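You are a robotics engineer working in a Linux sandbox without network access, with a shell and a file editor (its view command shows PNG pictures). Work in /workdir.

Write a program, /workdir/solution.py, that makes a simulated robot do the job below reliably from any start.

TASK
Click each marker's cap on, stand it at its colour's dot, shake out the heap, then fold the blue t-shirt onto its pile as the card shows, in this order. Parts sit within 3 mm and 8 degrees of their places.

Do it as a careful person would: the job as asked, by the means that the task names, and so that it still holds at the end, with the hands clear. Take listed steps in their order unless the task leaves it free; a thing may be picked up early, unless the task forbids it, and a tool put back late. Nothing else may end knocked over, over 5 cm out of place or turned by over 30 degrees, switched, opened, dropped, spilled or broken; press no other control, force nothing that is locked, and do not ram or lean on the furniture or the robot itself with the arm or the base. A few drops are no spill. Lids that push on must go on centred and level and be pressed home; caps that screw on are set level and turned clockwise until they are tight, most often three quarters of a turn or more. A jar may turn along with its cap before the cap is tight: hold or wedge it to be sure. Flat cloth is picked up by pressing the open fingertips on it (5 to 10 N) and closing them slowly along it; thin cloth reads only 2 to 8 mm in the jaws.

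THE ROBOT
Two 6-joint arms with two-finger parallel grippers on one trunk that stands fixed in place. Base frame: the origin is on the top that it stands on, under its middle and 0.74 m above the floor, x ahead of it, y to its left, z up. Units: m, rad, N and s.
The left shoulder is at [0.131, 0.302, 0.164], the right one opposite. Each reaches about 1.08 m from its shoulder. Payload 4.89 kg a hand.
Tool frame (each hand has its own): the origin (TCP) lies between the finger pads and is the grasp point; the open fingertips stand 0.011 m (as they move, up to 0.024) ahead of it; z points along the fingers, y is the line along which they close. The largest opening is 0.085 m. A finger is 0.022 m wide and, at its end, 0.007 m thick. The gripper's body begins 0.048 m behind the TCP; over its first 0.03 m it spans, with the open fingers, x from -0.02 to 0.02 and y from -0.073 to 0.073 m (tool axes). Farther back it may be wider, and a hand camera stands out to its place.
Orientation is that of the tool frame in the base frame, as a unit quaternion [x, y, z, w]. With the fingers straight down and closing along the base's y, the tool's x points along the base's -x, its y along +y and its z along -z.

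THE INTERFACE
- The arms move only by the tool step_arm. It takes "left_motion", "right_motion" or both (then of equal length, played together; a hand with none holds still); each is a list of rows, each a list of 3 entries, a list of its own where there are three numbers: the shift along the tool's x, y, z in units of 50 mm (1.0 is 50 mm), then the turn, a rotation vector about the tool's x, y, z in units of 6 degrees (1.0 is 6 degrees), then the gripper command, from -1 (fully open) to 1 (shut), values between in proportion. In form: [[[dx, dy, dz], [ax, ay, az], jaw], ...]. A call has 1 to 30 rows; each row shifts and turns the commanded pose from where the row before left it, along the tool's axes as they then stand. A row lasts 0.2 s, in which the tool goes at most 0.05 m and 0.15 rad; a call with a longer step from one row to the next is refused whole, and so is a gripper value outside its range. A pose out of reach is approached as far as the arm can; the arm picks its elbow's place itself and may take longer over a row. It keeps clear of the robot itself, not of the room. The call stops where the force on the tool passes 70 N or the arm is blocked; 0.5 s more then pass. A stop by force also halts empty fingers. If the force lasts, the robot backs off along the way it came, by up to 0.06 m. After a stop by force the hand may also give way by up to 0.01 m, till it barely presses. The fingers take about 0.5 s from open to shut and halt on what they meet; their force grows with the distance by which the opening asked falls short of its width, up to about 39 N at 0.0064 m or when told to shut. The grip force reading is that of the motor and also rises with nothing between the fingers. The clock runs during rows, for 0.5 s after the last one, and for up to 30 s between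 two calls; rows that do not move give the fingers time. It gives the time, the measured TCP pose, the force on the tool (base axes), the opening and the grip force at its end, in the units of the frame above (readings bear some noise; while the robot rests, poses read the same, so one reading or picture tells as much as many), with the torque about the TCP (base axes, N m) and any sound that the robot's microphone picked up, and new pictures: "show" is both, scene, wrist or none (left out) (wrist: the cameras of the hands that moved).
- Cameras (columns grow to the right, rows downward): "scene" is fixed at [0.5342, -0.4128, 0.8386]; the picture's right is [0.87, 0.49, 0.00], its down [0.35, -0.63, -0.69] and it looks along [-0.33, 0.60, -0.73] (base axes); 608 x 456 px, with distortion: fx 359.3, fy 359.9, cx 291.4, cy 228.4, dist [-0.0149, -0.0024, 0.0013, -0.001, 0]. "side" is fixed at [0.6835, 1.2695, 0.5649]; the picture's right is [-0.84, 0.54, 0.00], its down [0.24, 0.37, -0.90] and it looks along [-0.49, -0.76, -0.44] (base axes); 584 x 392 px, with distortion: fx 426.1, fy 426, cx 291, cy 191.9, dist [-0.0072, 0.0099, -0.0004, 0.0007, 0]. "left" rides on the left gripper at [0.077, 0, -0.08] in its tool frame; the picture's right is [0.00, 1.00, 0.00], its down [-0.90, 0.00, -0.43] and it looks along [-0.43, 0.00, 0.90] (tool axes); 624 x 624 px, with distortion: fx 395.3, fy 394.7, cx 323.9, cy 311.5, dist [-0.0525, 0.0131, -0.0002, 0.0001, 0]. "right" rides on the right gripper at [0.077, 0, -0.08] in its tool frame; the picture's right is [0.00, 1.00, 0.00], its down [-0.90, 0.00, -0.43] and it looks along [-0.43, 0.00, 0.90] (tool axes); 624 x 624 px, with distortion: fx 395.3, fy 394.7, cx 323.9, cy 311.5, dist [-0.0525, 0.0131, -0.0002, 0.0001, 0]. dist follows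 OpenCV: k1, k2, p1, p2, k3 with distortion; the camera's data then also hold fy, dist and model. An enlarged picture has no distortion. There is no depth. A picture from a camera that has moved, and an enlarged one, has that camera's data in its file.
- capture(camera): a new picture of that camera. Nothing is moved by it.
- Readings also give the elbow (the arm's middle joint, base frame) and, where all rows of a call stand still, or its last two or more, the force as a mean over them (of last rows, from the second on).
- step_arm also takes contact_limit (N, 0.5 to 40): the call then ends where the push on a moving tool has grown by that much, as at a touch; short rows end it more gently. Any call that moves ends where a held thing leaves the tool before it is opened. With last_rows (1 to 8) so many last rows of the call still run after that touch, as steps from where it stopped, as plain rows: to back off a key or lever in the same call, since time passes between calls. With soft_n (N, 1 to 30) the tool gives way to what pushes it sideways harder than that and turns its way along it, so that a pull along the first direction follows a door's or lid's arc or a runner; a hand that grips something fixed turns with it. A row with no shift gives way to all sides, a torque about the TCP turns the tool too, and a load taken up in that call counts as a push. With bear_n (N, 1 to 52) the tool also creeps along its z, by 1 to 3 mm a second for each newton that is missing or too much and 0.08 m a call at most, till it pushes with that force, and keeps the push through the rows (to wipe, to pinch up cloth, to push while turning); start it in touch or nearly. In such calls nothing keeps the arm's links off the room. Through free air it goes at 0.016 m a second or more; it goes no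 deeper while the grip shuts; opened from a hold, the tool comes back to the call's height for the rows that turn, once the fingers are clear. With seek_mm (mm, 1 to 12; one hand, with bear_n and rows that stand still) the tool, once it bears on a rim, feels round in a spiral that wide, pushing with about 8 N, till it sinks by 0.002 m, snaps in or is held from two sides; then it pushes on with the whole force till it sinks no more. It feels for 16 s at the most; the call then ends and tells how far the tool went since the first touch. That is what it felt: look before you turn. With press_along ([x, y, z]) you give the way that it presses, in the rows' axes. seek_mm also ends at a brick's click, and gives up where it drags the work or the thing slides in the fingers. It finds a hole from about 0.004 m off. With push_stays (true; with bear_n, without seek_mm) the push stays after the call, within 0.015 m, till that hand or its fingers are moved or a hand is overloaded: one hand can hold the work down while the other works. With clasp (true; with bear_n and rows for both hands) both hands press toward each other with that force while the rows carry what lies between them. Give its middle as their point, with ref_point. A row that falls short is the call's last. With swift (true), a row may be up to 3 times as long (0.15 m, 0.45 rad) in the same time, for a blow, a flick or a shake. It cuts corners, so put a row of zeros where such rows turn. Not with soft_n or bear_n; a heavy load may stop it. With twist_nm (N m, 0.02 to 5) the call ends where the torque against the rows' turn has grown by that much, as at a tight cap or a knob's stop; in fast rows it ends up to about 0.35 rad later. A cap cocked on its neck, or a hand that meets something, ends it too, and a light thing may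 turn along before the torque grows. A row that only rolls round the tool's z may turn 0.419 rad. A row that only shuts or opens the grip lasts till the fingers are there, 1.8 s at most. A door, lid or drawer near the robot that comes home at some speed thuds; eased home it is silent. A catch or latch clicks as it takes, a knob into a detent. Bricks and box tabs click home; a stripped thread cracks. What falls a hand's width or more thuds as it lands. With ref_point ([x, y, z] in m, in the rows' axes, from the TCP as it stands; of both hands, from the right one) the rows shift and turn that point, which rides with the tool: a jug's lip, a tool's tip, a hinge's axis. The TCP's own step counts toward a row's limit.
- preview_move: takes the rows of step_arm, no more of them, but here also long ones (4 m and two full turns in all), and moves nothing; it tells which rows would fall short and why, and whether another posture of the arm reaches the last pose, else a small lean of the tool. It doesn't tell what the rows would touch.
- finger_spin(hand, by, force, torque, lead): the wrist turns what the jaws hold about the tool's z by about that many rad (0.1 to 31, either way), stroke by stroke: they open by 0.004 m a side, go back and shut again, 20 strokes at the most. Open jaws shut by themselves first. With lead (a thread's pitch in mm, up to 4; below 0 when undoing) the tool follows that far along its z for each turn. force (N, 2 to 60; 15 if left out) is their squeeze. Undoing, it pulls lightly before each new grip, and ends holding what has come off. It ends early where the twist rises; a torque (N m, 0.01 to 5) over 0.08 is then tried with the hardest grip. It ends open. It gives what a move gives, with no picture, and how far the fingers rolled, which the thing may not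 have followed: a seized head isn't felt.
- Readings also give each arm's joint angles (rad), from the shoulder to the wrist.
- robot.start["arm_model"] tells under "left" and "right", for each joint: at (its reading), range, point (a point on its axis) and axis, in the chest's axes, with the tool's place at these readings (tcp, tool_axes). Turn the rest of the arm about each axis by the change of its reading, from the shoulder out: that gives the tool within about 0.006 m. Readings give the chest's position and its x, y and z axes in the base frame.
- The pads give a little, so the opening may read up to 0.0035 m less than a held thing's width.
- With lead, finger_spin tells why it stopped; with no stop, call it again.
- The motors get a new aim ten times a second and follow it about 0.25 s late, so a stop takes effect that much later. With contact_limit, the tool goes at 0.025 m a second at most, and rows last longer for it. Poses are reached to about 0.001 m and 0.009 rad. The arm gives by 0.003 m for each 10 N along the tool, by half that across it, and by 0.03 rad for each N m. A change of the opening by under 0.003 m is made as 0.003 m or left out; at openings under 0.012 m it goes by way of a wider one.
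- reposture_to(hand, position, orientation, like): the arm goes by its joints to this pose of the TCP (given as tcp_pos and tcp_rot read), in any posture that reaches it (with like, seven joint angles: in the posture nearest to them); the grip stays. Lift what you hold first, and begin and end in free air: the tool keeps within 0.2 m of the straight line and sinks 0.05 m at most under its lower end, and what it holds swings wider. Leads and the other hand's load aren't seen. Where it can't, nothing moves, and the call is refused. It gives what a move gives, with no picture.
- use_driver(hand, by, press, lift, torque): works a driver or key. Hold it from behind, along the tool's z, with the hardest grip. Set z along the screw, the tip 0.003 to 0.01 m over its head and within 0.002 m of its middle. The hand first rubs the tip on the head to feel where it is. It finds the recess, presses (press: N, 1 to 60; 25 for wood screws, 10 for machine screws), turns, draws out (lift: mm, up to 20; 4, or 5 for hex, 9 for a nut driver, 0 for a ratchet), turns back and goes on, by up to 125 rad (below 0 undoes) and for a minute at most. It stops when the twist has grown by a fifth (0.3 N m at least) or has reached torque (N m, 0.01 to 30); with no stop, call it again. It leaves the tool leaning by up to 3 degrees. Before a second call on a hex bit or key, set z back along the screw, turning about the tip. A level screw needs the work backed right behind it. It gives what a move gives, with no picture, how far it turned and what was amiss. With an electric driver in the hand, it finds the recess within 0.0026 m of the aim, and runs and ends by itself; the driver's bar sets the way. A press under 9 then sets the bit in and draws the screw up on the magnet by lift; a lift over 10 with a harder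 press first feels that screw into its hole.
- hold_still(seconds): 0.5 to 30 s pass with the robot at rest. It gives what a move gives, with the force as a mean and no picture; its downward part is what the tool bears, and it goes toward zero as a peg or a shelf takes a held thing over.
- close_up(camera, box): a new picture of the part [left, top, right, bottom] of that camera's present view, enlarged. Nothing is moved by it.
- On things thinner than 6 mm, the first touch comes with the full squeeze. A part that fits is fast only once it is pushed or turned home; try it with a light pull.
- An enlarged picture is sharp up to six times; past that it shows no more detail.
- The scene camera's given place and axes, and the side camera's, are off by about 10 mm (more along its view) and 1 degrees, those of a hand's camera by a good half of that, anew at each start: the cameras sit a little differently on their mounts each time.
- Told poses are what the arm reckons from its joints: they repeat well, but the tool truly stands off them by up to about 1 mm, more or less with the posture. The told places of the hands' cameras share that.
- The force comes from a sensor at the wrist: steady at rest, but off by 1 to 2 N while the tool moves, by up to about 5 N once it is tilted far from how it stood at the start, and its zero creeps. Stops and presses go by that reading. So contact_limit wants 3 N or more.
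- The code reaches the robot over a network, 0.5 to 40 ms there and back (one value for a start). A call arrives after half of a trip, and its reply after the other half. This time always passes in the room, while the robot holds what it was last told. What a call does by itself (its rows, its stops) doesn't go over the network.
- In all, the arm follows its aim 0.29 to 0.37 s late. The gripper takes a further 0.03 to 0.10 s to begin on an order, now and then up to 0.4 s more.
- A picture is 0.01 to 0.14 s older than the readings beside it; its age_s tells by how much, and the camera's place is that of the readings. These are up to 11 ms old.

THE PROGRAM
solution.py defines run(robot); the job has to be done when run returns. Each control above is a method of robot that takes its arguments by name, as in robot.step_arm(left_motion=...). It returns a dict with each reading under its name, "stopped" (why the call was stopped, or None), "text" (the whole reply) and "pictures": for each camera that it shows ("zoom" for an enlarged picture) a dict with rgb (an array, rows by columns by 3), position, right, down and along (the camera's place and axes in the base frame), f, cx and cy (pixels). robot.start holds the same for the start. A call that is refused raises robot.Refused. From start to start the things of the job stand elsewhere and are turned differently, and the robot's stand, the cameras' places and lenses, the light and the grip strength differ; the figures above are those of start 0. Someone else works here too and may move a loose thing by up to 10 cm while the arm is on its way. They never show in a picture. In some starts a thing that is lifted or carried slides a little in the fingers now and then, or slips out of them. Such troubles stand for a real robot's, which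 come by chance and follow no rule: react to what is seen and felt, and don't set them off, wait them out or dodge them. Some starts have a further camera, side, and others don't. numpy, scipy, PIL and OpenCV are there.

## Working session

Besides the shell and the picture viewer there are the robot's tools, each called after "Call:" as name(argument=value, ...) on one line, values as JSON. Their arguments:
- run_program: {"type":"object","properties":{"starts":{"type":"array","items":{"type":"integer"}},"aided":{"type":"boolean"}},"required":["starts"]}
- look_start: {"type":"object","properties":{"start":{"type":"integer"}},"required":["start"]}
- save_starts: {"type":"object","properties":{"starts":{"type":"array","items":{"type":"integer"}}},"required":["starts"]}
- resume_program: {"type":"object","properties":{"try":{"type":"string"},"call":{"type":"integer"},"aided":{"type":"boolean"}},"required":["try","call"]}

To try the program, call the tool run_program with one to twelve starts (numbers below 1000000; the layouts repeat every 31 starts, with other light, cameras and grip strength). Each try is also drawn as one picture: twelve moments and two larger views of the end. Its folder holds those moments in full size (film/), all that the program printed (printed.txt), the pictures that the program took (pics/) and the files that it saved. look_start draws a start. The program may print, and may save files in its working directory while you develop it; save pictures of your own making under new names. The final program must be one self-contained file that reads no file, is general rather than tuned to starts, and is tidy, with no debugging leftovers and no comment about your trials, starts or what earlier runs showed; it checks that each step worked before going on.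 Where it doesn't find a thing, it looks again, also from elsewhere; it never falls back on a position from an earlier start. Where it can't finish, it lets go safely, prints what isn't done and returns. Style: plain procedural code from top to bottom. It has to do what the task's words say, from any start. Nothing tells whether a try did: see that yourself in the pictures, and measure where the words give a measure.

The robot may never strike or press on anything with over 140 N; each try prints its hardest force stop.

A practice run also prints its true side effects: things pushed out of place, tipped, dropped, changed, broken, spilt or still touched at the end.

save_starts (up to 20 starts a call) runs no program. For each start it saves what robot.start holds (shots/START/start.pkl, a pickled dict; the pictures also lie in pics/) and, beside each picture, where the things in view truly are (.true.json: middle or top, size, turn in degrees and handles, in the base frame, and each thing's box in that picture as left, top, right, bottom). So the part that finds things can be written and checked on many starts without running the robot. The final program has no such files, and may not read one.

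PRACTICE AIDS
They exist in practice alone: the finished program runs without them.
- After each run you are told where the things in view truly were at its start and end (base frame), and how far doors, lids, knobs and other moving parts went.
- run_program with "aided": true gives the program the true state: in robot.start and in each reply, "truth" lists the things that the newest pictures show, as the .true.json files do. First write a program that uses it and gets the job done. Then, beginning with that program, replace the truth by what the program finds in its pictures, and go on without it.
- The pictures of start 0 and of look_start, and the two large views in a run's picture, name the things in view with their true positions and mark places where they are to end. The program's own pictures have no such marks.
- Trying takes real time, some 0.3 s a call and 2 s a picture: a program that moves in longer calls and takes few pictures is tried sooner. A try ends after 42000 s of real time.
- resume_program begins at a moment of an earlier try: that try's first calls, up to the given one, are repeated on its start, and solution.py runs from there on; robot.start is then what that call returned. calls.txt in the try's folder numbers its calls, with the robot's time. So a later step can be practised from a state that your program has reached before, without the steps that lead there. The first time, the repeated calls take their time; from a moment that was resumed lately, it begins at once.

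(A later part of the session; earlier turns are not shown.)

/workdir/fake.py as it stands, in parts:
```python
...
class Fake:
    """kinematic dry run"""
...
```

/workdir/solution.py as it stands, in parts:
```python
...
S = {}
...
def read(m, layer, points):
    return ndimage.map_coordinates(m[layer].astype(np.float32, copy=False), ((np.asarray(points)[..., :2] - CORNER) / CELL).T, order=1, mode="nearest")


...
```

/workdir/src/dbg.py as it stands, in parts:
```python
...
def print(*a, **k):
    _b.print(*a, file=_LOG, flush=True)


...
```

View /workdir/tmp/a.png

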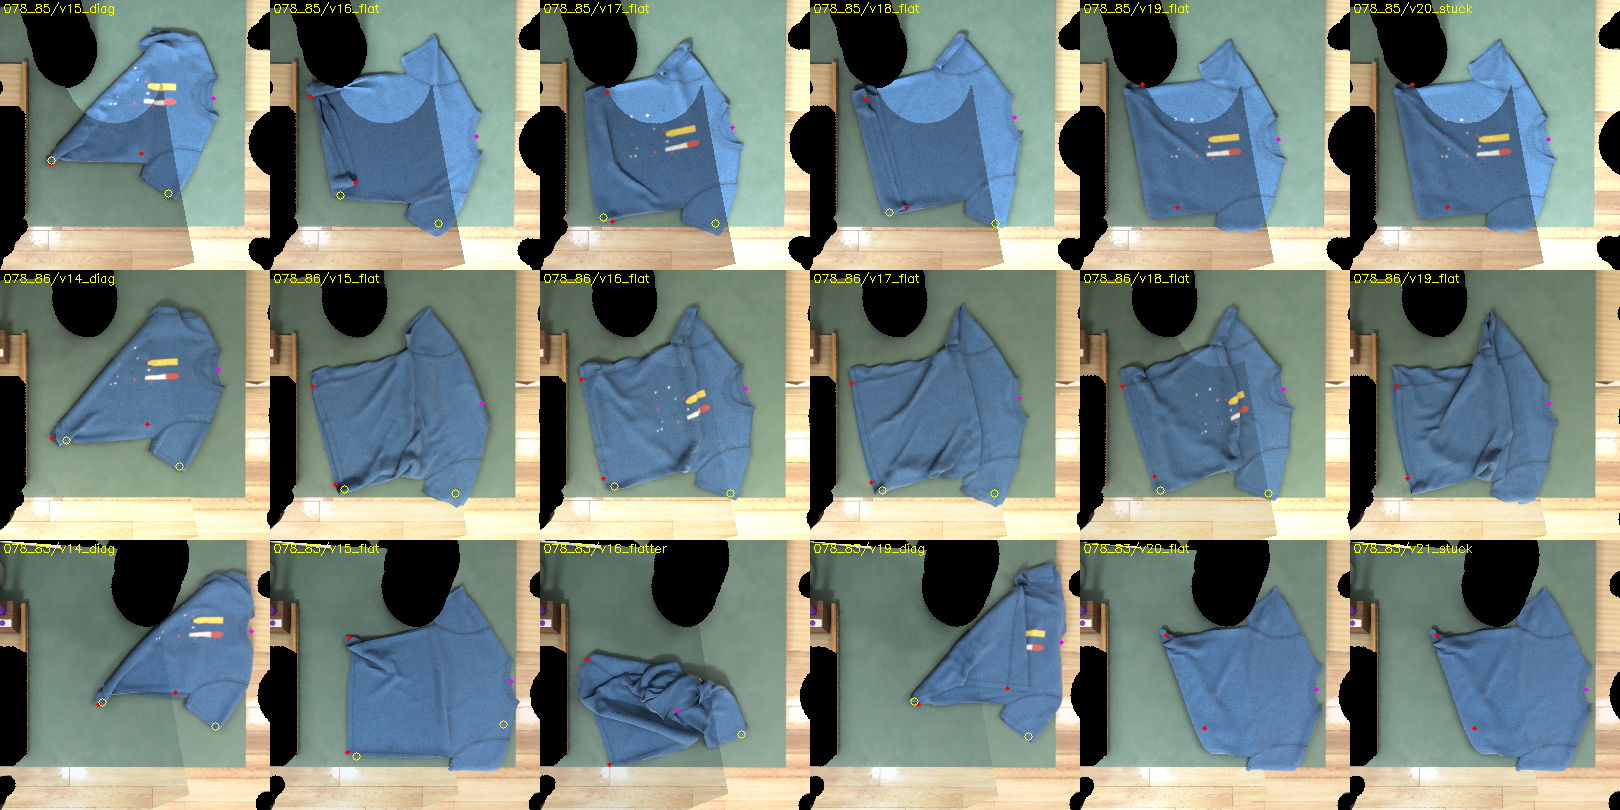

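```bash
cd /workdir && grep -n -A14 '^\[flat\]' runs/078_start83/log.txt | head -18 | cut -c1-330; awk '$0 ~ /./' runs/078_start83/calls.txt | awk '{print}' | grep -nE ' 6[6-9][0-9]\.[0-9]| 70[0-9]\.' | cut -c1-200 | head -30; python t64.py '078_start88' '078_start102' '078_start81'
```

```text
130:[flat] t=668.4 wall=1971 | l [-0.098, 0.9, 0.299] F[-1.3, -0.7, -0.5] w0.0851 | r [0.317, 0.23, 0.39] F[-0.4, 0.1, 0.2] w0.0851
131-   truth flat {'corners': [[0.486, 0.245, 0.005], [0.53, 0.643, -0.009], [0.034, 0.55, 0.013], [0.168, 0.241, 0.007]], 'top_z': 0.028, 'own_corners': [[0.475, 0.246, 0.005], [0.169, 0.252, 0.01], [0.04, 0.555, 0.009], [0.541, 0.626, -0.041]], 'lies_open': 0.88, 'neck': [0.287, 0.684, 0.002]}
132-open [0.355 0.226 1.732] [0.344 0.27  1.745] 0.64 print 0.0 | 1 93 0.47 | -1 96 0.72 rim 0.086
133-press l 0.8 0.0038 r 0.3 0.0050
134-press l 8.4 0.0028 r 2.3 0.0026
135-press r 5.6 0.0024
136-[slide l[99. -0.] [-0.001  0.003] r[99.  0.] [ 0.032 -0.003]] t=682.6 wall=2094 | l [0.401, 0.663, 0.027] F[-0.3, -2.0, 5.7] w0.0200 | r [0.488, 0.271, 0.026] F[-2.9, 0.9, 6.7] w0.0205
137-press l -0.3 0.0047 r -0.5 0.0065
138-press l 8.5 0.0020 r 2.1 0.0016
139-press r 4.6 0.0014
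140-[slide l[280.  31.] [-0.002  0.01 ] r[279. -15.] [-0.003 -0.046]] t=697.0 wall=2220 | l [0.174, 0.627, 0.028] F[-0.4, -7.8, 12.5] w0.0200 | r [0.235, 0.237, 0.027] F[-0.9, 7.2, 14.6] w0.0205
141-[flatter] t=708.7 wall=2266 | l [-0.1, 0.899, 0.298] F[-0.7, -0.4, -0.6] w0.0851 | r [0.318, 0.23, 0.389] F[0.1, 0.3, 0.6] w0.0851
142-   truth flatter {'corners': [[0.518, 0.227, 0.002], [0.428, 0.592, 0.002], [0.306, 0.532, 0.025], [0.254, 0.148, 0.002]], 'top_z': 0.06, 'own_corners': [[0.508, 0.225, 0.006], [0.227, 0.167, 0.003], [0.291, 0.417, 0.039], [0.417, 0.586, 0.013]], 'lies_open': 0.5, 'neck': [0.363, 0.407, 0.024]}
143-open [0.368 0.176 1.921] [0.344 0.27  1.745] 0.33 print 0.0 | 1 132 0.00 | -1 79 0.00 rim 0.005
144-any 1 [0.524 0.152 2.417] 0.021084337349397752
--
162:[flat] t=827.9 wall=3168 | l [-0.101, 0.901, 0.299] F[-0.7, -0.3, -0.4] w0.0851 | r [0.319, 0.229, 0.39] F[-0.4, 0.8, 0.7] w0.0851
163-   truth flat {'corners': [[0.53, 0.491, 0.001], [0.496, 0.631, 0.01], [0.036, 0.557, 0.007], [0.152, 0.255, 0.007]], 'top_z': 0.031, 'own_corners': [[0.413, 0.372, 0.003], [0.165, 0.271, 0.018], [0.042, 0.567, 0.004], [0.54, 0.582, -0.052]], 'lies_open': 0.74, 'neck': [0.308, 0.67, 0.002]}
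304:304 661.4 s step_arm
305:305 661.4 s capture
306:306 665.9 s step_arm
307:307 668.4 s step_arm
308:308 668.4 s capture
309:309 675.6 s step_arm
310:310 677.1 s step_arm
311:311 678.3 s step_arm
312:312 679.6 s step_arm
313:313 680.9 s step_arm
314:314 682.6 s step_arm
315:315 683.6 s step_arm
316:316 689.6 s step_arm
317:317 691.3 s step_arm
318:318 692.5 s step_arm
319:319 693.8 s step_arm
320:320 695.1 s step_arm
321:321 697.0 s step_arm
322:322 698.2 s step_arm
323:323 702.7 s step_arm
324:324 702.7 s capture
325:325 706.2 s step_arm
326:326 708.7 s step_arm
327:327 708.7 s capture
```

View /workdir/tmp/a.png

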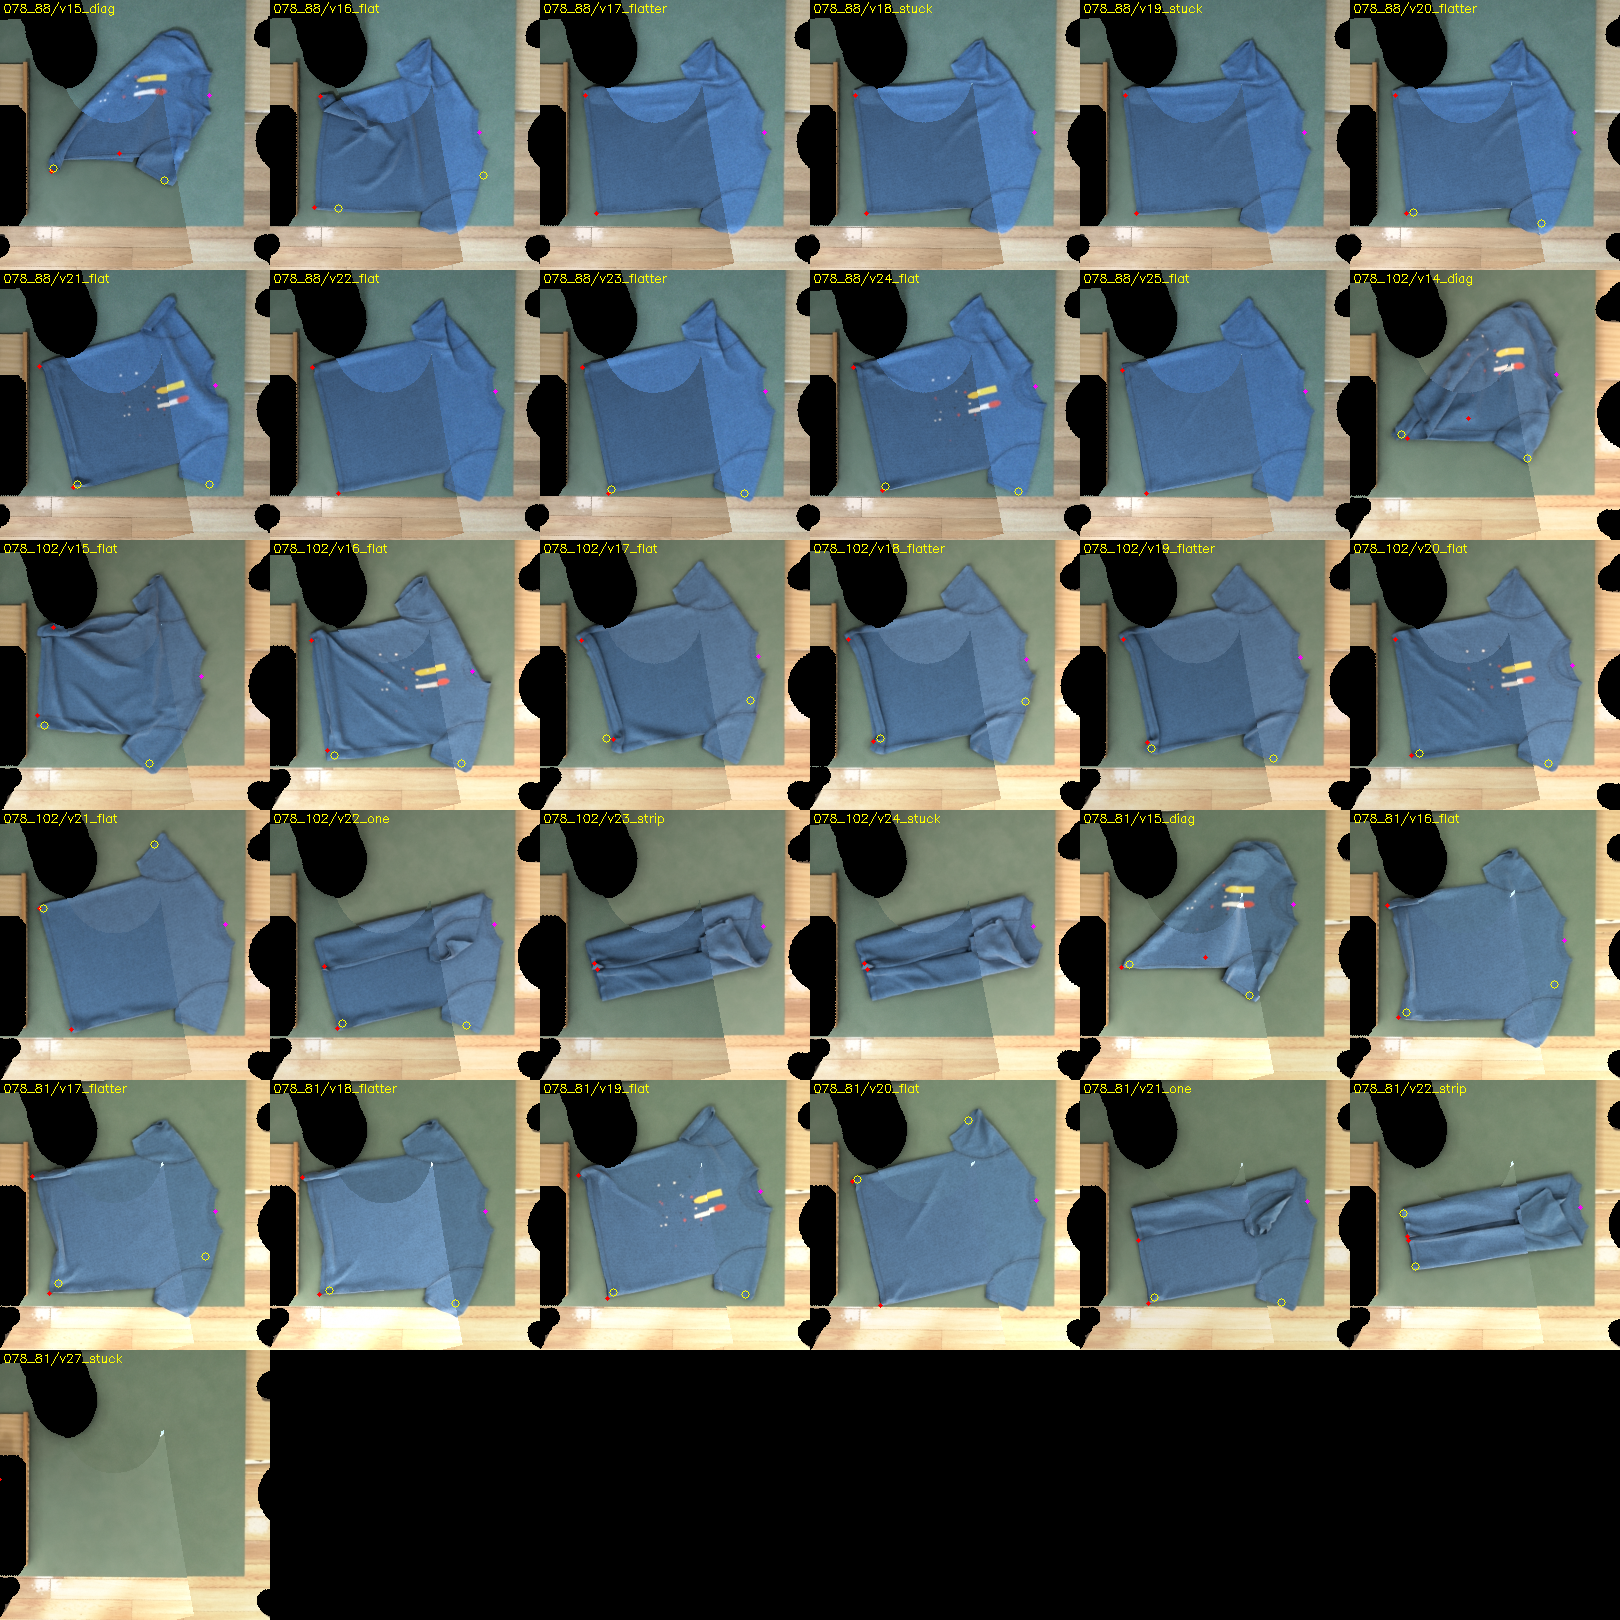

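```bash
cd /workdir && grep -h '^\[slide' runs/07[4-8]*/log.txt | python -c "
import sys,re
for l in sys.stdin:
    sh=re.findall(r'\] \[\s*(\S+)\s+(\S+?)\s*\]',l); F=re.findall(r'F(\[.*?\])',l)
    print([round(float(x)*1e3) for s in sh for x in s],*F,end=' ;; ')
"; echo; grep -h 'meet' runs/078*/log.txt | cut -c1-330; cat t66.py
```

```text
[0, 3, 21, 3] [0.7, -2.5, 6.3] [-2.6, -0.8, 7.8] ;; [-1, 4, -1, -36] [1.0, -2.6, 11.0] [-0.3, 4.6, 19.8] ;; [0, 2, 16, 3] [0.7, -2.1, 6.6] [-2.4, -0.3, 6.8] ;; [0, 3, 31, -40] [1.2, -4.3, 6.0] [-2.5, 2.6, 7.1] ;; [-1, 6, -2, -25] [-1.1, -2.6, 12.9] [1.0, 3.7, 10.4] ;; [0, 0, 17, -28] [-0.3, -1.1, 5.5] [-0.9, 2.4, 5.0] ;; [-1, 6, -10, -18] [-0.9, -3.4, 12.5] [2.1, 2.9, 8.4] ;; [-1, 5, 14, 2] [-0.5, -1.5, 5.8] [-1.8, -0.4, 5.6] ;; [-2, 13, 1, -10] [-0.6, -6.4, 17.9] [-0.7, 2.3, 8.2] ;; [0, 2, 53, -24] [0.5, -3.0, 6.7] [-2.5, 2.4, 6.8] ;; [-1, 10, -16, -60] [-0.2, -4.3, 9.8] [2.3, 10.6, 30.4] ;; [-1, 10, 12, 0] [0.4, -2.4, 6.7] [-0.7, -0.9, 7.6] ;; [-3, 20, 2, -14] [2.3, -7.2, 21.4] [2.7, 1.8, 7.7] ;; [-1, 5, 26, 2] [-0.1, -1.2, 5.9] [-2.5, 0.4, 7.0] ;; [-2, 12, -13, -39] [1.1, -4.3, 13.8] [1.0, 7.3, 15.6] ;; [-1, 3, 32, 0] [-0.1, -1.7, 7.9] [-3.1, 1.5, 6.5] ;; [0, 0, 3, -15] [-1.0, -0.4, 7.4] [-0.3, 4.9, 8.7] ;; [-1, 4, 12, 2] [0.5, -3.4, 7.7] [-2.0, 0.5, 7.7] ;; [-2, 13, 3, -17] [-3.1, -1.2, 1.7] [-0.6, 4.3, 11.7] ;; [0, 7, 11, -3] [-0.6, -1.8, 5.4] [-3.3, -0.5, 6.6] ;; [-1, 15, 0, 0] [-0.2, -3.9, 13.0] [-0.5, -0.3, 6.1] ;; [-2, 10, 3, -17] [-0.4, -3.0, 12.3] [-0.4, 5.9, 17.1] ;; [-1, 7, 8, -30] [1.0, -2.2, 5.0] [-1.4, 3.3, 10.3] ;; [-1, 6, -9, -4] [-1.6, -2.2, 2.1] [1.6, -1.9, 5.6] ;; [-4, 19, -1, 4] [0.7, -3.5, 7.8] [0.0, -1.6, 5.2] ;; [-5, 25, -11, 12] [-1.8, -2.6, 2.3] [0.0, -2.8, 1.3] ;; [0, 3, 10, 1] [-0.5, -1.7, 7.8] [-1.6, 0.8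, 7.1] ;; [-2, 19, -1, -33] [-0.6, -2.9, 12.6] [0.8, 7.0, 18.7] ;; [-1, 4, 31, -2] [0.3, -2.6, 8.7] [-2.4, 0.3, 6.7] ;; [-2, 7, -9, -56] [0.9, -3.8, 10.8] [1.7, 6.2, 24.9] ;; [-3, 17, 1, -5] [-0.5, -5.1, 18.0] [-0.5, -0.8, 2.3] ;; [0, 1, 17, -1] [-0.4, -1.2, 7.1] [-2.5, 0.8, 6.3] ;; [-1, 11, -1, -13] [-2.4, 1.8, -1.0] [0.2, 2.8, 7.9] ;; [0, 4, 8, 1] [0.0, -1.4, 7.9] [-2.6, -0.5, 6.7] ;; [-1, 5, 20, -11] [1.1, -1.9, 5.7] [-1.4, 1.4, 5.2] ;; [-1, 7, 3, -22] [0.2, -2.7, 10.0] [1.4, -0.5, 4.8] ;; [-1, 3, 32, -3] [-0.3, -2.0, 5.7] [-2.9, 0.9, 6.7] ;; [-2, 10, -3, -46] [-0.4, -7.8, 12.5] [-0.9, 7.2, 14.6] ;; [-6, 33, 27, 27] [0.5, -2.5, 8.1] [0.4, -1.4, 4.1] ;; [-7, 43, -22, -27] [-1.9, -2.7, 8.1] [3.4, -1.4, 4.5] ;; [-1, 8, 12, 0] [0.1, -4.0, 6.8] [-1.6, -0.3, 5.5] ;; [-2, 18, 2, -16] [1.2, -10.8, 27.9] [-1.0, 0.6, 7.2] ;; [-1, 5, 11, -13] [0.0, -1.2, 5.6] [-1.9, 2.3, 7.3] ;; [-1, 9, 0, -1] [-1.0, 0.9, 3.1] [1.5, 1.3, 8.4] ;; 
meeting 0.018068805688767377 [0.866 0.5   0.   ] [ 0.349 -0.615 -0.707] [-0.357  0.61  -0.707]
meeting 0.01903012073165069 [-0.866  0.5    0.   ] [-0.346 -0.617 -0.707] [ 0.356  0.611 -0.707]
meeting 0.02318229304711076 [0.866 0.5   0.   ] [ 0.358 -0.61  -0.707] [-0.571  0.458 -0.682]
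meeting 0.0131946692826009 [-0. -1.  0.] [-0.707 -0.006 -0.707] [ 0.682 -0.266 -0.682]
meeting 0.014785754943392078 [-0.866  0.5    0.   ] [-0.357 -0.61  -0.707] [ 0.118  0.721 -0.683]
meeting 0.01428733549340342 [-0.5   -0.866  0.   ] [ 0.614 -0.35  -0.707] [-0.722  0.113 -0.682]
meeting 0.01932626073883279 [0.866 0.5   0.   ] [ 0.355 -0.612 -0.707] [-0.556  0.47  -0.685]
meeting 0.01472098942385671 [-0.866 -0.5    0.   ] [ 0.354 -0.612 -0.707] [-0.561  0.466 -0.684]
meeting 0.019432228590002328 [0.866 0.5   0.   ] [ 0.352 -0.613 -0.707] [-0.559  0.468 -0.685]
meeting 0.014097206057168792 [-0.5   -0.866  0.   ] [-0.612  0.354 -0.707] [ 0.477 -0.548 -0.687]
meeting 0.023226586675479326 [0.866 0.5   0.   ] [ 0.356 -0.611 -0.707] [-0.561  0.466 -0.684]
meeting 0.019153341757929536 [0.866 0.5   0.   ] [ 0.35  -0.614 -0.707] [-0.351  0.614 -0.707]
meeting 0.01788550423376594 [-0.5   -0.866  0.   ] [-0.61   0.358 -0.707] [ 0.613 -0.352 -0.707]
meeting 0.018138680757632274 [0.866 0.5   0.   ] [ 0.354 -0.612 -0.707] [-0.358  0.61  -0.707]
meeting 0.017968136352843854 [0.866 0.5   0.   ] [ 0.355 -0.612 -0.707] [-0.347  0.616 -0.707]
meeting 0.017660926912493442 [0.866 0.5   0.   ] [ 0.357 -0.61  -0.707] [-0.352  0.613 -0.707]
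meeting 0.017917235116491244 [-0.5   -0.866  0.   ] [-0.61   0.358 -0.707] [ 0.613 -0.352 -0.707]
meeting 0.007796974929515581 [-0.866  0.5    0.   ] [-0.357 -0.61  -0.707] [ 0.132  0.716 -0.686]
meeting 0.017760380316213 [-0.5   -0.866  0.   ] [-0.613  0.352 -0.707] [ 0.614 -0.351 -0.707]
meeting 0.028980640337529083 [-0.866  0.5    0.   ] [-0.35  -0.614 -0.707] [ 0.561  0.466 -0.684]
meeting 0.019271392364515104 [-0.866  0.5    0.   ] [-0.346 -0.617 -0.707] [ 0.131  0.716 -0.686]
meeting 0.017580994285455086 [0.866 0.5   0.   ] [ 0.351 -0.614 -0.707] [-0.35   0.615 -0.707]
meeting 0.01830133810974572 [0.866 0.5   0.   ] [ 0.356 -0.611 -0.707] [-0.357  0.61  -0.707]
meeting 0.018196188024512415 [0.866 0.5   0.   ] [ 0.355 -0.612 -0.707] [-0.356  0.611 -0.707]
meeting 0.018035613537517724 [-0.5   -0.866  0.   ] [-0.61   0.357 -0.707] [ 0.611 -0.356 -0.707]
meeting 0.020615535901668904 [0.866 0.5   0.   ] [ 0.349 -0.615 -0.707] [-0.562  0.465 -0.684]
meeting 0.020129090158449388 [0.866 0.5   0.   ] [ 0.358 -0.61  -0.707] [-0.564  0.463 -0.683]
meeting 0.02064115985009083 [0.866 0.5   0.   ] [ 0.347 -0.616 -0.707] [-0.556  0.47  -0.685]
meeting 0.01768981864012738 [-0. -1.  0.] [ 0.707  0.006 -0.707] [-0.707 -0.    -0.707]
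meeting 0.018549151612143162 [-0.866  0.5    0.   ] [-0.349 -0.615 -0.707] [ 0.356  0.611 -0.707]
meeting 0.017185688370792755 [0.866 0.5   0.   ] [ 0.354 -0.612 -0.707] [-0.354  0.612 -0.707]
meeting 0.014052683954555244 [-0.5   -0.866  0.   ] [ 0.613 -0.352 -0.707] [-0.718  0.125 -0.685]
meeting 0.02195787248257456 [-0.866  0.5    0.   ] [-0.352 -0.613 -0.707] [ 0.559  0.468 -0.685]
meeting 0.01829725412128099 [-0.866  0.5    0.   ] [-0.35  -0.614 -0.707] [ 0.354  0.612 -0.707]
meeting 0.017310385731410367 [-0.866  0.5    0.   ] [-0.349 -0.615 -0.707] [ 0.35   0.614 -0.707]
meeting 0.017843823611948605 [-0.5   -0.866  0.   ] [-0.611  0.356 -0.707] [ 0.616 -0.348 -0.707]
meeting 0.017950148098151562 [-0.866  0.5    0.   ] [-0.349 -0.615 -0.707] [ 0.357  0.61  -0.707]
meeting 0.018272271828526594 [-0.866  0.5    0.   ] [-0.355 -0.612 -0.707] [ 0.354  0.612 -0.707]
meeting 0.01839925310993152 [-0.866  0.5    0.   ] [-0.351 -0.614 -0.707] [ 0.358  0.61  -0.707]
meeting 0.02413396654782659 [-0.866  0.5    0.   ] [-0.357 -0.61  -0.707] [ 0.566  0.462 -0.683]
meeting 0.014438365013308398 [-1.  0.  0.] [-0.004 -0.707 -0.707] [-0.259  0.683 -0.683]
meeting 0.013017099258960434 [ 0.5   -0.866  0.   ] [-0.611 -0.356 -0.707] [ 0.717  0.127 -0.685]
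meeting 0.022825178165310413 [-0.866  0.5    0.   ] [-0.354 -0.612 -0.707] [ 0.565  0.463 -0.683]
meeting 0.019116145733020597 [0.866 0.5   0.   ] [ 0.349 -0.615 -0.707] [-0.353  0.613 -0.707]
meeting 0.017820369191016046 [0.866 0.5   0.   ] [ 0.352 -0.613 -0.707] [-0.354  0.612 -0.707]
meeting 0.012927322058092473 [0.866 0.5   0.   ] [ 0.355 -0.612 -0.707] [-0.116  0.721 -0.683]
meeting 0.01396925517209547 [ 0.5   -0.866  0.   ] [ 0.614  0.35  -0.707] [-0.461 -0.566 -0.683]
meeting 0.01776403869940147 [-0. -1.  0.] [ 0.707 -0.004 -0.707] [-0.707 -0.005 -0.707]
meeting 0.019055326381785385 [-0.5   -0.866  0.   ] [-0.615  0.349 -0.707] [ 0.464 -0.563 -0.684]
meeting 0.023750619061501978 [0.866 0.5   0.   ] [ 0.351 -0.614 -0.707] [-0.564  0.464 -0.683]
meeting 0.02294067805691786 [0.866 0.5   0.   ] [ 0.35  -0.614 -0.707] [-0.555  0.471 -0.685]
from tsee import *
import re
for f in sorted(glob.glob('runs/0[1-9]*/log.txt')):
    for l in open(f):
        if "would meet the robot's body" in l and '[[' in l:
            h='left' if 'left hand' in l.split('row')[0] else 'right'
            q=eval(l[l.rindex('[['):])[h=='right']; p=np.array(q[:3]); R=Rot.from_quat(q[3:]).as_matrix()
            roll,margin,c=arm(h,p,R); (x,y,z),r=c[:-1].T,ARM_RADII[:-1]
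            bases=np.hypot(np.hypot(x-ARM_BASE[0],np.abs(y)+ARM_BASE[1]),np.maximum(z-0.18,0))-r-0.072-0.034*(np.arange(len(r))==34)
            D=np.linalg.norm(c[26:,None]-c[None,:11],axis=-1)-OWN_GUARDS[26:,:11]; i,j=np.unravel_index(D.argmin(),D.shape)
            print(f[5:-8],h,p,'base',20+bases[20:].argmin(),f'{bases[20:].min():.4f}',bases[33:].round(3),'itself',26+i,j,f'{D.min():.4f}','margin %.2f'%margin, 'tip dist %.3f'%np.hypot(p[0]-0.06,abs(p[1])-0.42))
```

```bash
cd /workdir && grep -h -B3 -A1 'STUCK stopped' runs/078_start88/log.txt | cut -c1-420; grep -h -B2 'STUCK stopped' runs/077_start7[18]/log.txt | cut -c1-420; python t66.py; cat rep.py
```

```text
014_start32 right [ 0.127 -0.014  0.031] base 22 0.0319 [0.228 0.215 0.223 0.194 0.306 0.286] itself 26 2 -0.0007 margin 0.03 tip dist 0.411
014_start32 right [ 0.127 -0.014  0.031] base 22 0.0319 [0.228 0.215 0.223 0.194 0.306 0.286] itself 26 2 -0.0007 margin 0.03 tip dist 0.411
014_start49 right [ 0.127 -0.015  0.031] base 22 0.0295 [0.227 0.214 0.222 0.193 0.304 0.285] itself 26 2 -0.0031 margin 0.02 tip dist 0.411
014_start49 right [ 0.127 -0.015  0.031] base 22 0.0308 [0.227 0.214 0.222 0.193 0.304 0.285] itself 26 2 -0.0018 margin 0.02 tip dist 0.411
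014_start56 right [ 0.27  -0.265  0.1  ] base 22 0.0568 [0.125 0.095 0.103 0.064 0.163 0.169] itself 36 2 -0.0086 margin 0.07 tip dist 0.261
014_start56 right [ 0.27  -0.265  0.1  ] base 22 0.0572 [0.125 0.095 0.103 0.064 0.163 0.169] itself 36 2 -0.0085 margin 0.07 tip dist 0.261
014_start56 right [ 0.27  -0.265  0.1  ] base 22 0.0572 [0.125 0.095 0.103 0.064 0.163 0.169] itself 36 2 -0.0085 margin 0.07 tip dist 0.261
014_start56 right [ 0.269 -0.261  0.099] base 22 0.0548 [0.125 0.096 0.104 0.065 0.164 0.17 ] itself 36 2 -0.0082 margin 0.07 tip dist 0.263
014_start56 right [ 0.269 -0.276  0.119] base 36 0.0622 [0.113 0.083 0.095 0.062 0.175 0.135] itself 38 2 -0.0129 margin 0.05 tip dist 0.254
015_start31 left [0.104 0.617 0.051] base 22 0.0389 [0.096 0.058 0.126 0.145 0.063 0.169] itself 34 3 0.0032 margin 0.08 tip dist 0.202
015_start31 left [0.104 0.616 0.052] base 22 0.0391 [0.095 0.057 0.125 0.145 0.062 0.168] itself 34 3 0.0016 margin 0.08 tip dist 0.201
015_start31 left [0.104 0.616 0.052] base 22 0.0391 [0.095 0.057 0.125 0.145 0.062 0.168] itself 34 3 0.0016 margin 0.08 tip dist 0.201
015_start31 left [0.104 0.616 0.052] base 22 0.0393 [0.095 0.057 0.125 0.145 0.062 0.168] itself 34 3 0.0016 margin 0.08 tip dist 0.201
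015_start32 left [0.032 0.62  0.108] base 34 0.0683 [0.114 0.068 0.142 0.162 0.073 0.173] itself 39 3 -0.0006 margin 0.12 tip dist 0.202
015_start33 left [0.05  0.612 0.106] base 34 0.0553 [0.099 0.055 0.127 0.146 0.059 0.162] itself 39 3 -0.0202 margin 0.10 tip dist 0.192
015_start34 left [0.088 0.614 0.05 ] base 22 0.0375 [0.094 0.055 0.127 0.15  0.062 0.163] itself 34 3 0.0049 margin 0.07 tip dist 0.196
015_start34 left [0.089 0.614 0.052] base 22 0.0390 [0.094 0.055 0.127 0.149 0.062 0.163] itself 34 3 0.0045 margin 0.08 tip dist 0.196
015_start34 left [0.089 0.614 0.052] base 22 0.0390 [0.094 0.055 0.127 0.149 0.062 0.163] itself 34 3 0.0045 margin 0.08 tip dist 0.196
015_start34 left [0.089 0.614 0.052] base 22 0.0390 [0.094 0.055 0.127 0.149 0.062 0.163] itself 34 3 0.0045 margin 0.08 tip dist 0.196
015_start34 left [0.089 0.614 0.052] base 22 0.0390 [0.094 0.055 0.127 0.149 0.062 0.163] itself 34 3 0.0045 margin 0.08 tip dist 0.196
015_start34 left [0.093 0.613 0.048] base 22 0.0251 [0.089 0.052 0.105 0.112 0.055 0.164] itself 37 3 -0.0036 margin 0.04 tip dist 0.196
015_start34 left [0.094 0.613 0.047] base 22 0.0223 [0.089 0.052 0.1   0.104 0.056 0.163] itself 37 3 -0.0073 margin 0.03 tip dist 0.196
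068_start20 right [0.138 0.319 0.071] base 34 0.0023 [0.048 0.002 0.094 0.129 0.081 0.044] itself 26 9 0.2593 margin 0.51 tip dist 0.128
068_start20 right [0.139 0.319 0.074] base 34 0.0045 [0.051 0.005 0.097 0.131 0.082 0.046] itself 26 9 0.2588 margin 0.51 tip dist 0.128
070_start19 left [0.309 0.672 0.035] base 22 0.0281 [0.18  0.162 0.215 0.23  0.282 0.194] itself 26 2 -0.0011 margin 0.03 tip dist 0.354
070_start19 left [0.311 0.672 0.035] base 22 0.0278 [0.181 0.163 0.216 0.231 0.283 0.195] itself 26 2 -0.0014 margin 0.03 tip dist 0.356
072_start25 right [ 0.154 -0.343  0.032] base 34 0.0107 [0.063 0.011 0.103 0.135 0.052 0.08 ] itself 26 2 0.0031 margin 0.04 tip dist 0.122
073_start25 right [ 0.155 -0.339  0.037] base 34 0.0202 [0.075 0.02  0.112 0.142 0.059 0.086] itself 37 1 0.0233 margin 0.10 tip dist 0.125
073_start25 right [ 0.156 -0.338  0.039] base 34 0.0214 [0.076 0.021 0.114 0.143 0.061 0.087] itself 37 1 0.0230 margin 0.10 tip dist 0.126
077_start68 left [0.046 0.556 0.117] base 34 0.0484 [0.112 0.048 0.094 0.078 0.115 0.07 ] itself 39 1 -0.0135 margin 0.18 tip dist 0.137
077_start78 left [0.038 0.542 0.032] base 34 0.0410 [0.106 0.041 0.085 0.06  0.097 0.072] itself 36 0 0.0233 margin 0.17 tip dist 0.124
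077_start78 left [0.038 0.542 0.032] base 34 0.0410 [0.106 0.041 0.085 0.06  0.097 0.072] itself 36 0 0.0233 margin 0.17 tip dist 0.124
"""replay a step on saved maps with the fake robot: rep.py step glob"""
import sys, os, glob, pickle, numpy as np, time
from fake import Fake
from scipy.spatial.transform import Rotation as Rot
np.set_printoptions(precision=3,suppress=True,linewidth=200)
step=sys.argv[1]
for fn in [f for a in sys.argv[2:] for f in sorted(glob.glob('runs/'+a))]:
    n=int(fn.split('start')[1].split('/')[0]); G={}
    exec(open('solution.py').read(),G)
    f=Fake(n%31,G); f.thick=0.007; G['begin'](f); S=G['S']; G['V']={'slide':5,'heap':(190,191)}; S['dice']=np.random.default_rng(int(os.environ.get('SEED',0)))
    d=pickle.load(open(fn,'rb'))
    for h,(p,R) in d['poses'].items(): f.r[h+'_tcp_pos']=p.tolist(); f.r[h+'_tcp_rot']=Rot.from_matrix(R).as_quat().tolist()
    S['last']=f.r
    G['film']=G['keep']=lambda *a: None
    G['say']=lambda t='': print('  ',t,end=' ')
    G['print']=lambda *a: None
    m=G['old_map'](fn[5:]); print(fn[5:],end=' '); t=time.time()
    class Done(Exception): pass
    def stop(*a): raise Done
    G['inspect']=stop
    _plan=G['plan']
    def plan(*a,_plan=_plan,**k):
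        legs=_plan(*a,**k)
        if os.environ.get('LEANS') and len(a)<4:
            for h in legs[0][0]: print('     ',h[0],' '.join(f"{np.degrees(np.arctan2(-R[0,1],R[1,1]))+180:.0f}/{np.degrees(np.arcsin(R[2,0])):.0f}" for R in [l[-1][h][1] for l in legs]))
        return legs
    G['plan']=plan
    try:
        if step=='shake':
            def hl(): raise Done
            G['hanging_length']=hl; hold=G['any_hold'](m); print('   hold',hold[0],end=' '); G['shake_out'](*hold)
        if step=='next':
            def hl(): raise Done
            G['hanging_length']=hl; st,*facts=G['next_step'](m,[]); print('   ->',st.__name__,facts[2:],end=' '); st(*facts)
        if step in('spread','flip'): s=1 if step=='flip' else -1; G['spread'](m,G['match'](m,*G['side_piece'](s))[0],s)
        if step in('in','out'): G['fold_side'](m,G['match'](m,*G['outline']([1,-1]))[0],1 if step=='out' else -1)
        if step=='hem':
            S['pile']=np.array([0.352,0.081,181*np.pi/180])+S['shift']; W=G['HALF_WIDTH']
            lie=G['refine'](m,G['best_lie'](),np.clip(G['outline']([1,-1])[0],[-1,-W],[1,W]))[0]
            G['look_at_collar']=lambda lie: G['on_shirt'](lie,0.474,float(os.environ.get('NX',0))); G['inspect_pile']=lambda z: G['approach']({"left": G['ASIDE'], "right": (*G['rest'](),0.085)})
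            G['truth']=lambda *a: None
            G['turn_onto_pile'](G['fold_hem'](m,lie))
    except Done: pass
    except G['Stuck'] as e: print('   STUCK',e)
    print(f'   cpu {time.time()-t:.1f}')
```

```bash
cd /workdir && grep -h -B2 -A1 'STUCK a move' runs/078_start88/log.txt | cut -c1-520; grep -h -B2 'STUCK a move' runs/077_start7[18]/log.txt | cut -c1-520; cat fake.py; grep -c "near the robot" runs/07*/log.txt | grep -v ':0'
```

```text
open [0.321 0.369 1.684] [0.348 0.4   1.85 ] 0.98 print 0.0 | 1 96 0.92 | -1 97 1.00 rim 0.037
Setback: a move was stopped: stopped in row 7 (right hand): the arm was blocked (arm near the robot's body); the commanded pose is now the measured one.
STUCK a move was stopped: stopped in row 7 (right hand): the arm was blocked (arm near the robot's body); the commanded pose is now the measured one ['fold', 'fold_side', 'pinch', 'approach', 'play'] 697.6
[stuck] t=710.2 wall=1871 | l [-0.1, 0.9, 0.298] F[0.2, -0.3, -0.2] w0.0853 | r [0.331, 0.364, 0.376] F[1.6, -0.5, 0.8] w0.0853
--
open [0.32  0.37  1.684] [0.348 0.4   1.85 ] 0.98 print 0.0 | 1 96 0.92 | -1 97 1.00 rim 0.037
Setback: a move was stopped: stopped in row 7 (right hand): the arm was blocked (arm near the robot's body); the commanded pose is now the measured one.
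STUCK a move was stopped: stopped in row 7 (right hand): the arm was blocked (arm near the robot's body); the commanded pose is now the measured one ['fold', 'fold_side', 'pinch', 'approach', 'play'] 717.6
[stuck] t=730.3 wall=1888 | l [-0.1, 0.899, 0.299] F[0.4, -0.2, 0.0] w0.0848 | r [0.33, 0.364, 0.375] F[1.3, -0.7, 0.7] w0.0853
[pinch r[113.  30.] l[238.  -0.] cost 105] t=633.2 wall=2009 | l [0.406, 0.681, 0.026] F[-1.6, 1.1, 10.4] w0.0019 | r [0.333, 0.382, 0.028] F[2.9, -1.0, 10.4] w0.0059
Setback: a move was stopped: stopped in row 6 (right hand): the arm was blocked (arm near the robot's body); the commanded pose is now the measured one.
STUCK a move was stopped: stopped in row 6 (right hand): the arm was blocked (arm near the robot's body); the commanded pose is now the measured one ['spread', 'lay', 'go', 'play'] 647.2
--
[pinch r[99. 15.] l[244.  15.] cost 57] t=610.8 wall=2024 | l [0.505, 0.664, 0.028] F[0.2, -0.3, 9.7] w0.0048 | r [0.488, 0.429, 0.027] F[0.3, -0.6, 9.9] w0.0024
Setback: a move was stopped: stopped in row 8 (left hand): the arm was blocked (arm near the robot's body); the commanded pose is now the measured one.
STUCK a move was stopped: stopped in row 8 (left hand): the arm was blocked (arm near the robot's body); the commanded pose is now the measured one ['spread', 'lay', 'go', 'play'] 623.3
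import pickle, json, glob, numpy as np, math
from scipy.spatial.transform import Rotation as Rot
class Fake:
    """kinematic dry run"""
    class Refused(Exception): pass
    def __init__(s,n=0,G=None):
        s.start=pickle.load(open(f'shots/{n}/start.pkl','rb')); s.G=G
        T={}
        for f in glob.glob(f'shots/{n}/pics/*.true.json'):
            for t in json.load(open(f))['things']: T[t['name']+str(t['centre'])]=t
        s.start['truth']=list(T.values())
        s.r=dict(s.start); s.n=0; s.hook=None; s.thick=0.0188
    def step_arm(s,left_motion=None,right_motion=None,swift=False,**kw):
        r=dict(s.r); s.n+=1; G=s.G
        M={h:m for h,m in (('left',left_motion),('right',right_motion)) if m}
        n=len(list(M.values())[0]); assert n<=30 and all(len(m)==n for m in M.values())
        P={h:np.array(r[h+'_tcp_pos'],float) for h in ('left','right')}; R={h:Rot.from_quat(r[h+'_tcp_rot']).as_matrix() for h in P}
        worst={}
        if kw.get('contact_limit')==3 and len(M)==2: n=min(n,14)
        for k in range(n):
            for h in M:
                d,a,j=M[h][k]; m=3 if swift else 1
                assert np.linalg.norm(d)<=1.0001*m,(d,)
                assert np.linalg.norm(a)*math.radians(6)<=0.1501*m or (abs(a[0])+abs(a[1])<1e-6 and abs(a[2])*math.radians(6)<0.419),(a,)
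                old=G['arm'](h,P[h],R[h])[0]
                P[h]=P[h]+R[h]@np.array(d)*0.05; R[h]=R[h]@Rot.from_rotvec(np.array(a)*math.radians(6)).as_matrix()
                if abs(G['arm'](h,P[h],R[h])[0]-old)>1: print('!! roll wrap',s.n,h,k)
                r[h+'_gripper_width']=max(s.thick,(1-j)/2*0.085)
            for h in M:
                o=G['OTHER'][h]
                for key,v in dict(gaps=G['gaps'](*G['arm'](h,P[h],R[h])[1:]),other=G['apart'](G['arm'](h,P[h],R[h])[2],G['arm'](o,P[o],R[o])[2])).items():
                    if v<worst.get((h,key),(0.004,))[0]: worst[(h,key)]=(round(float(v),3),k)
        for h in M:
            r[h+'_tcp_pos']=P[h].round(4).tolist(); r[h+'_tcp_rot']=Rot.from_matrix(R[h]).as_quat().tolist()
        if worst: print(f'!! call {s.n} ({n} rows) close',worst,{h:P[h].round(2).tolist() for h in M})
        r['time']=round(r['time']+0.2*n+0.5,1); r['stopped']='touch' if kw.get('contact_limit')==3 and len(M)==2 else None; r['text']='click'; s.r=r
        return r
    def hold_still(s,seconds):
        s.r=dict(s.r); s.r['time']+=seconds; return s.r
    def capture(s,camera):
        camera=camera
        return dict(pictures={camera:s.start["pictures"]["left"]},truth=s.start['truth'],stopped=None)
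    def close_up(s,camera,box):
        return dict(pictures={'zoom':s.start['pictures'][camera]},stopped=None)
runs/077_start71/log.txt:2
runs/077_start78/log.txt:2
runs/078_start88/log.txt:4
```

```bash
cd /workdir && grep -E ' (68[5-9]|69[0-9]|70[0-3])\.' runs/078_start88/calls.txt; cat > t71.py <<'E'
import sys, os, glob, pickle, numpy as np
from fake import Fake
from scipy.spatial.transform import Rotation as Rot
np.set_printoptions(precision=3,suppress=True,linewidth=200)
def load(fn):
    n=int(fn.split('start')[1].split('/')[0]); G={}
    exec(open('solution.py').read(),G)
    f=Fake(n%31,G); f.thick=0.007; G['begin'](f); S=G['S']; G['prepare']()
    d=pickle.load(open(fn,'rb'))
    for h,(p,R) in d['poses'].items(): f.r[h+'_tcp_pos']=p.tolist(); f.r[h+'_tcp_rot']=Rot.from_matrix(R).as_quat().tolist()
    S['last']=f.r
    G['film']=G['keep']=G['truth']=lambda *a: None
    G['say']=lambda t='': print('  ',t)
    G['print']=lambda *a: None
    return G,G['old_map'](fn[5:])
if __name__=='__main__':
    G,m=load(sys.argv[1]); hand=sys.argv[2]
    play=G['play']
    def p2(paths,**k):
        print('call',{h:len(p) for h,p in paths.items()})
        for i,(p,R,*_) in enumerate(paths.get(hand,[])):
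            c=G['arm'](hand,p,R)[2]; x,y,z=c.T; r=G['ARM_RADII']
            b=np.hypot(np.hypot(x-0.06,np.abs(y)-0.42),np.maximum(z-0.18,0))-r-0.072
            t=np.hypot(x,y)-r
            if b[20:].min()<0.06 or t.min()<0.07: print('   ',i+1,p,R[:,2],R[:,0],'base',20+b[20:].argmin(),b[20:].min().round(3),b[34:].round(3),'trunk',t.argmin(),t.min().round(3),z[t.argmin()].round(2))
        return play(paths,**k)
    G['play']=p2
    class Done(Exception): pass
    def stop(*a): raise Done
    G[sys.argv[3]]=stop
    st,*facts=next(G['next_steps'](m,[]))
    try: st(*facts)
    except Done: pass
E
python t71.py runs/078_start88/v17_flatter.pkl right gather
```

```text
350 685.1 s step_arm
351 685.1 s capture
352 688.0 s step_arm
353 690.3 s step_arm
354 690.3 s capture
355 695.6 s step_arm
356 697.6 s step_arm
357 699.3 s step_arm
358 700.9 s step_arm
call {'left': 18}
call {'right': 7}
    6 [0.181 0.36  0.132] [-0.34   0.713 -0.613] [-0.208  0.579  0.789] base 39 0.051 [0.075 0.088 0.076 0.058 0.114 0.051] trunk 12 0.07 0.47
    7 [0.156 0.36  0.092] [-0.378  0.759 -0.53 ] [-0.236  0.474  0.848] base 39 0.03 [0.061 0.071 0.051 0.051 0.092 0.03 ] trunk 12 0.051 0.45
!! call 2 (7 rows) close {('right', 'other'): (0.004, 6)} {'right': [0.16, 0.36, 0.09]}
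```

```bash
cd /workdir && cat > t72.py <<'E'
import glob,re,numpy as np
o=[]
for f in sorted(glob.glob('runs/0[1-9]*/log.txt')):
    for l in open(f):
        if l.startswith('[') and ' t=' in l:
            for h,p in re.findall(r'\| ([lr]) (\[.*?\])',l):
                p=eval(p); d=np.hypot(p[0]-0.06,abs(p[1])-0.42)
                if d<0.14 and p[2]<0.2: o.append((round(d,3),f[5:-8],h,p,l[:l.index('] t=')][:44]))
for x in sorted(o)[:40]: print(*x)
E
python t72.py; grep -h "pick right purple cap\|pick left purple cap\|^drag\|STUCK" runs/07[23]_start25/log.txt | cut -c1-200
```

```text
0.122 072_start25 r [0.154, -0.343, 0.032] [end
0.122 072_start25 r [0.154, -0.343, 0.032] [survey
0.124 073_start4 r [0.17, 0.362, 0.029] [pinch r[123.  30.] l[359.  45.] cost 155
0.126 078_start81 r [0.175, 0.368, 0.027] [pinch r[103.  46.] l[339.  45.] cost 123
0.127 066_start4 r [0.175, 0.365, 0.027] [pinch r[159.  45.] l[335.  30.] cost 94
0.127 077_start68 l [0.039, 0.545, 0.023] [pinch r[ 94. -15.] l[289.  59.] cost 52
0.127 077_start68 l [0.039, 0.545, 0.023] [pinch r[ 94. -15.] l[289.  59.] cost 52
0.127 077_start68 l [0.039, 0.545, 0.023] [pinch r[ 94. -15.] l[289.  59.] cost 52
0.128 066_start9 r [0.172, 0.358, 0.027] [pinch r[119.  30.] l[354.  45.] cost 75
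0.128 068_start20 r [0.138, 0.319, 0.071] [stuck
0.128 068_start20 r [0.139, 0.319, 0.074] [stuck
0.129 078_start102 r [0.173, 0.357, 0.026] [pinch r[165.  46.] l[340.  45.] cost 133
0.132 073_start4 r [0.169, 0.346, 0.028] [pinch r[122.  30.] l[357.  45.] cost 134
0.133 070_start25 l [0.044, 0.552, 0.023] [pinch r[97. 15.] l[293.  58.] cost 33
0.133 077_start68 l [0.045, 0.552, 0.023] [pinch r[ 94. -15.] l[289.  58.] cost 47
0.133 077_start68 l [0.045, 0.552, 0.023] [pinch r[ 94. -15.] l[289.  58.] cost 47
0.133 077_start68 l [0.045, 0.552, 0.023] [pinch r[ 94. -15.] l[289.  58.] cost 47
0.134 069_start8 r [0.174, 0.349, 0.028] [pinch r[99. 31.] l[335.  30.] cost 63
0.135 069_start22 r [0.167, 0.338, 0.098] [stuck
0.136 069_start8 r [0.164, 0.332, 0.101] [stuck
0.136 077_start68 l [0.048, 0.555, 0.023] [pinch r[ 93. -15.] l[289.  58.] cost 46
0.136 077_start68 l [0.048, 0.555, 0.023] [pinch r[ 93. -15.] l[289.  58.] cost 46
0.136 077_start68 l [0.048, 0.555, 0.023] [pinch r[ 93. -15.] l[289.  58.] cost 46
0.136 077_start76 l [0.073, 0.555, 0.023] [pinch r[94. 16.] l[289.  58.] cost 32
0.138 077_start68 l [0.045, 0.557, 0.024] [pinch r[ 93. -15.] l[309.  58.] cost 43
0.138 077_start68 l [0.045, 0.557, 0.024] [pinch r[ 93. -15.] l[309.  58.] cost 43
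0.138 077_start68 l [0.045, 0.557, 0.024] [pinch r[ 94. -15.] l[309.  58.] cost 43
0.139 070_start11 r [0.182, 0.353, 0.029] [pinch r[105.  31.] l[340.  45.] cost 108
0.139 070_start8 r [0.164, 0.328, 0.043] [pinch r[115.  45.] l[330.  30.] cost 214
0.139 073_start27 r [0.179, 0.349, 0.027] [pinch r[103.  30.] l[338.  45.] cost 129
0.139 078_start102 r [0.19, 0.371, 0.029] [slide l[21. 58.] [-0.005  0.025] r[121.  30
STUCK a cap or marker isn't in the fingers ['click_cap', 'pick', 'check_hold'] 60.3
pick right purple cap moved [0. 0. 0.] z [-0.262 -0.426 -0.866] x [ 0.453  0.738 -0.5  ] 0.048 249.1
STUCK an arm fell short of its goal ['click_cap', 'move_into_the_open', 'pick', 'go', 'play'] 255.5
STUCK the right arm finds no free way ['step_aside', 'travel'] 255.5
STUCK the right arm finds no free way ['lay_down', 'travel'] 260.3
STUCK the right arm finds no free way ['lay_down', 'travel'] 260.3
STUCK the right arm finds no free way ['lay_down', 'travel'] 260.3
STUCK a cap or marker can't be put down ['put_rods_down'] 260.3
STUCK the right arm finds no free way ['add_view', 'travel'] 269.7
STUCK the right arm finds no free way ['add_view', 'travel'] 269.7
STUCK the right arm finds no free way ['add_view', 'travel'] 269.7
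STUCK the right arm finds no free way ['add_view', 'travel'] 269.7
STUCK the right arm finds no free way ['add_view', 'travel'] 269.7
STUCK the right arm finds no free way ['add_view', 'travel'] 269.7
STUCK the right arm finds no free way ['add_view', 'travel'] 269.7
STUCK there is no room to look ['add_view', 'lookout'] 269.7
STUCK the right arm finds no free way ['add_view', 'travel'] 269.7
STUCK the right arm finds no free way ['add_view', 'travel'] 269.7
STUCK the right arm finds no free way ['add_view', 'travel'] 269.7
STUCK the right arm finds no free way ['add_view', 'travel'] 269.7
STUCK the right arm finds no free way ['add_view', 'travel'] 269.7
STUCK the right arm finds no free way ['add_view', 'travel'] 269.7
STUCK the right arm finds no free way ['add_view', 'travel'] 269.7
STUCK there is no room to look ['add_view', 'lookout'] 269.7
pick right purple cap moved [0. 0. 0.] z [-0.3   -0.489 -0.819] x [ 0.429  0.698 -0.574] 0.048 275.7
STUCK an arm fell short of its goal ['click_cap', 'move_into_the_open', 'pick', 'go', 'play'] 282.1
STUCK an arm fell short of its goal ['step_aside', 'travel', 'play'] 283.1
pick right purple cap moved [0. 0. 0.] z [ 0.243 -0.089 -0.966] x [0.97  0.015 0.243] 0.0345 327.7
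pick right purple cap moved [0.001 0.001 0.   ] z [ 0.  0. -1.] x [-0.707  0.707  0.   ] 0.0345 353.7
pick right purple capped moved [ 0.    -0.003  0.   ] z [ 0.002 -0.342 -0.94 ] x [-0.006  0.94  -0.342] 0.0345 419.8
STUCK the shirt isn't folded ['fold_shirt'] 863.3
```

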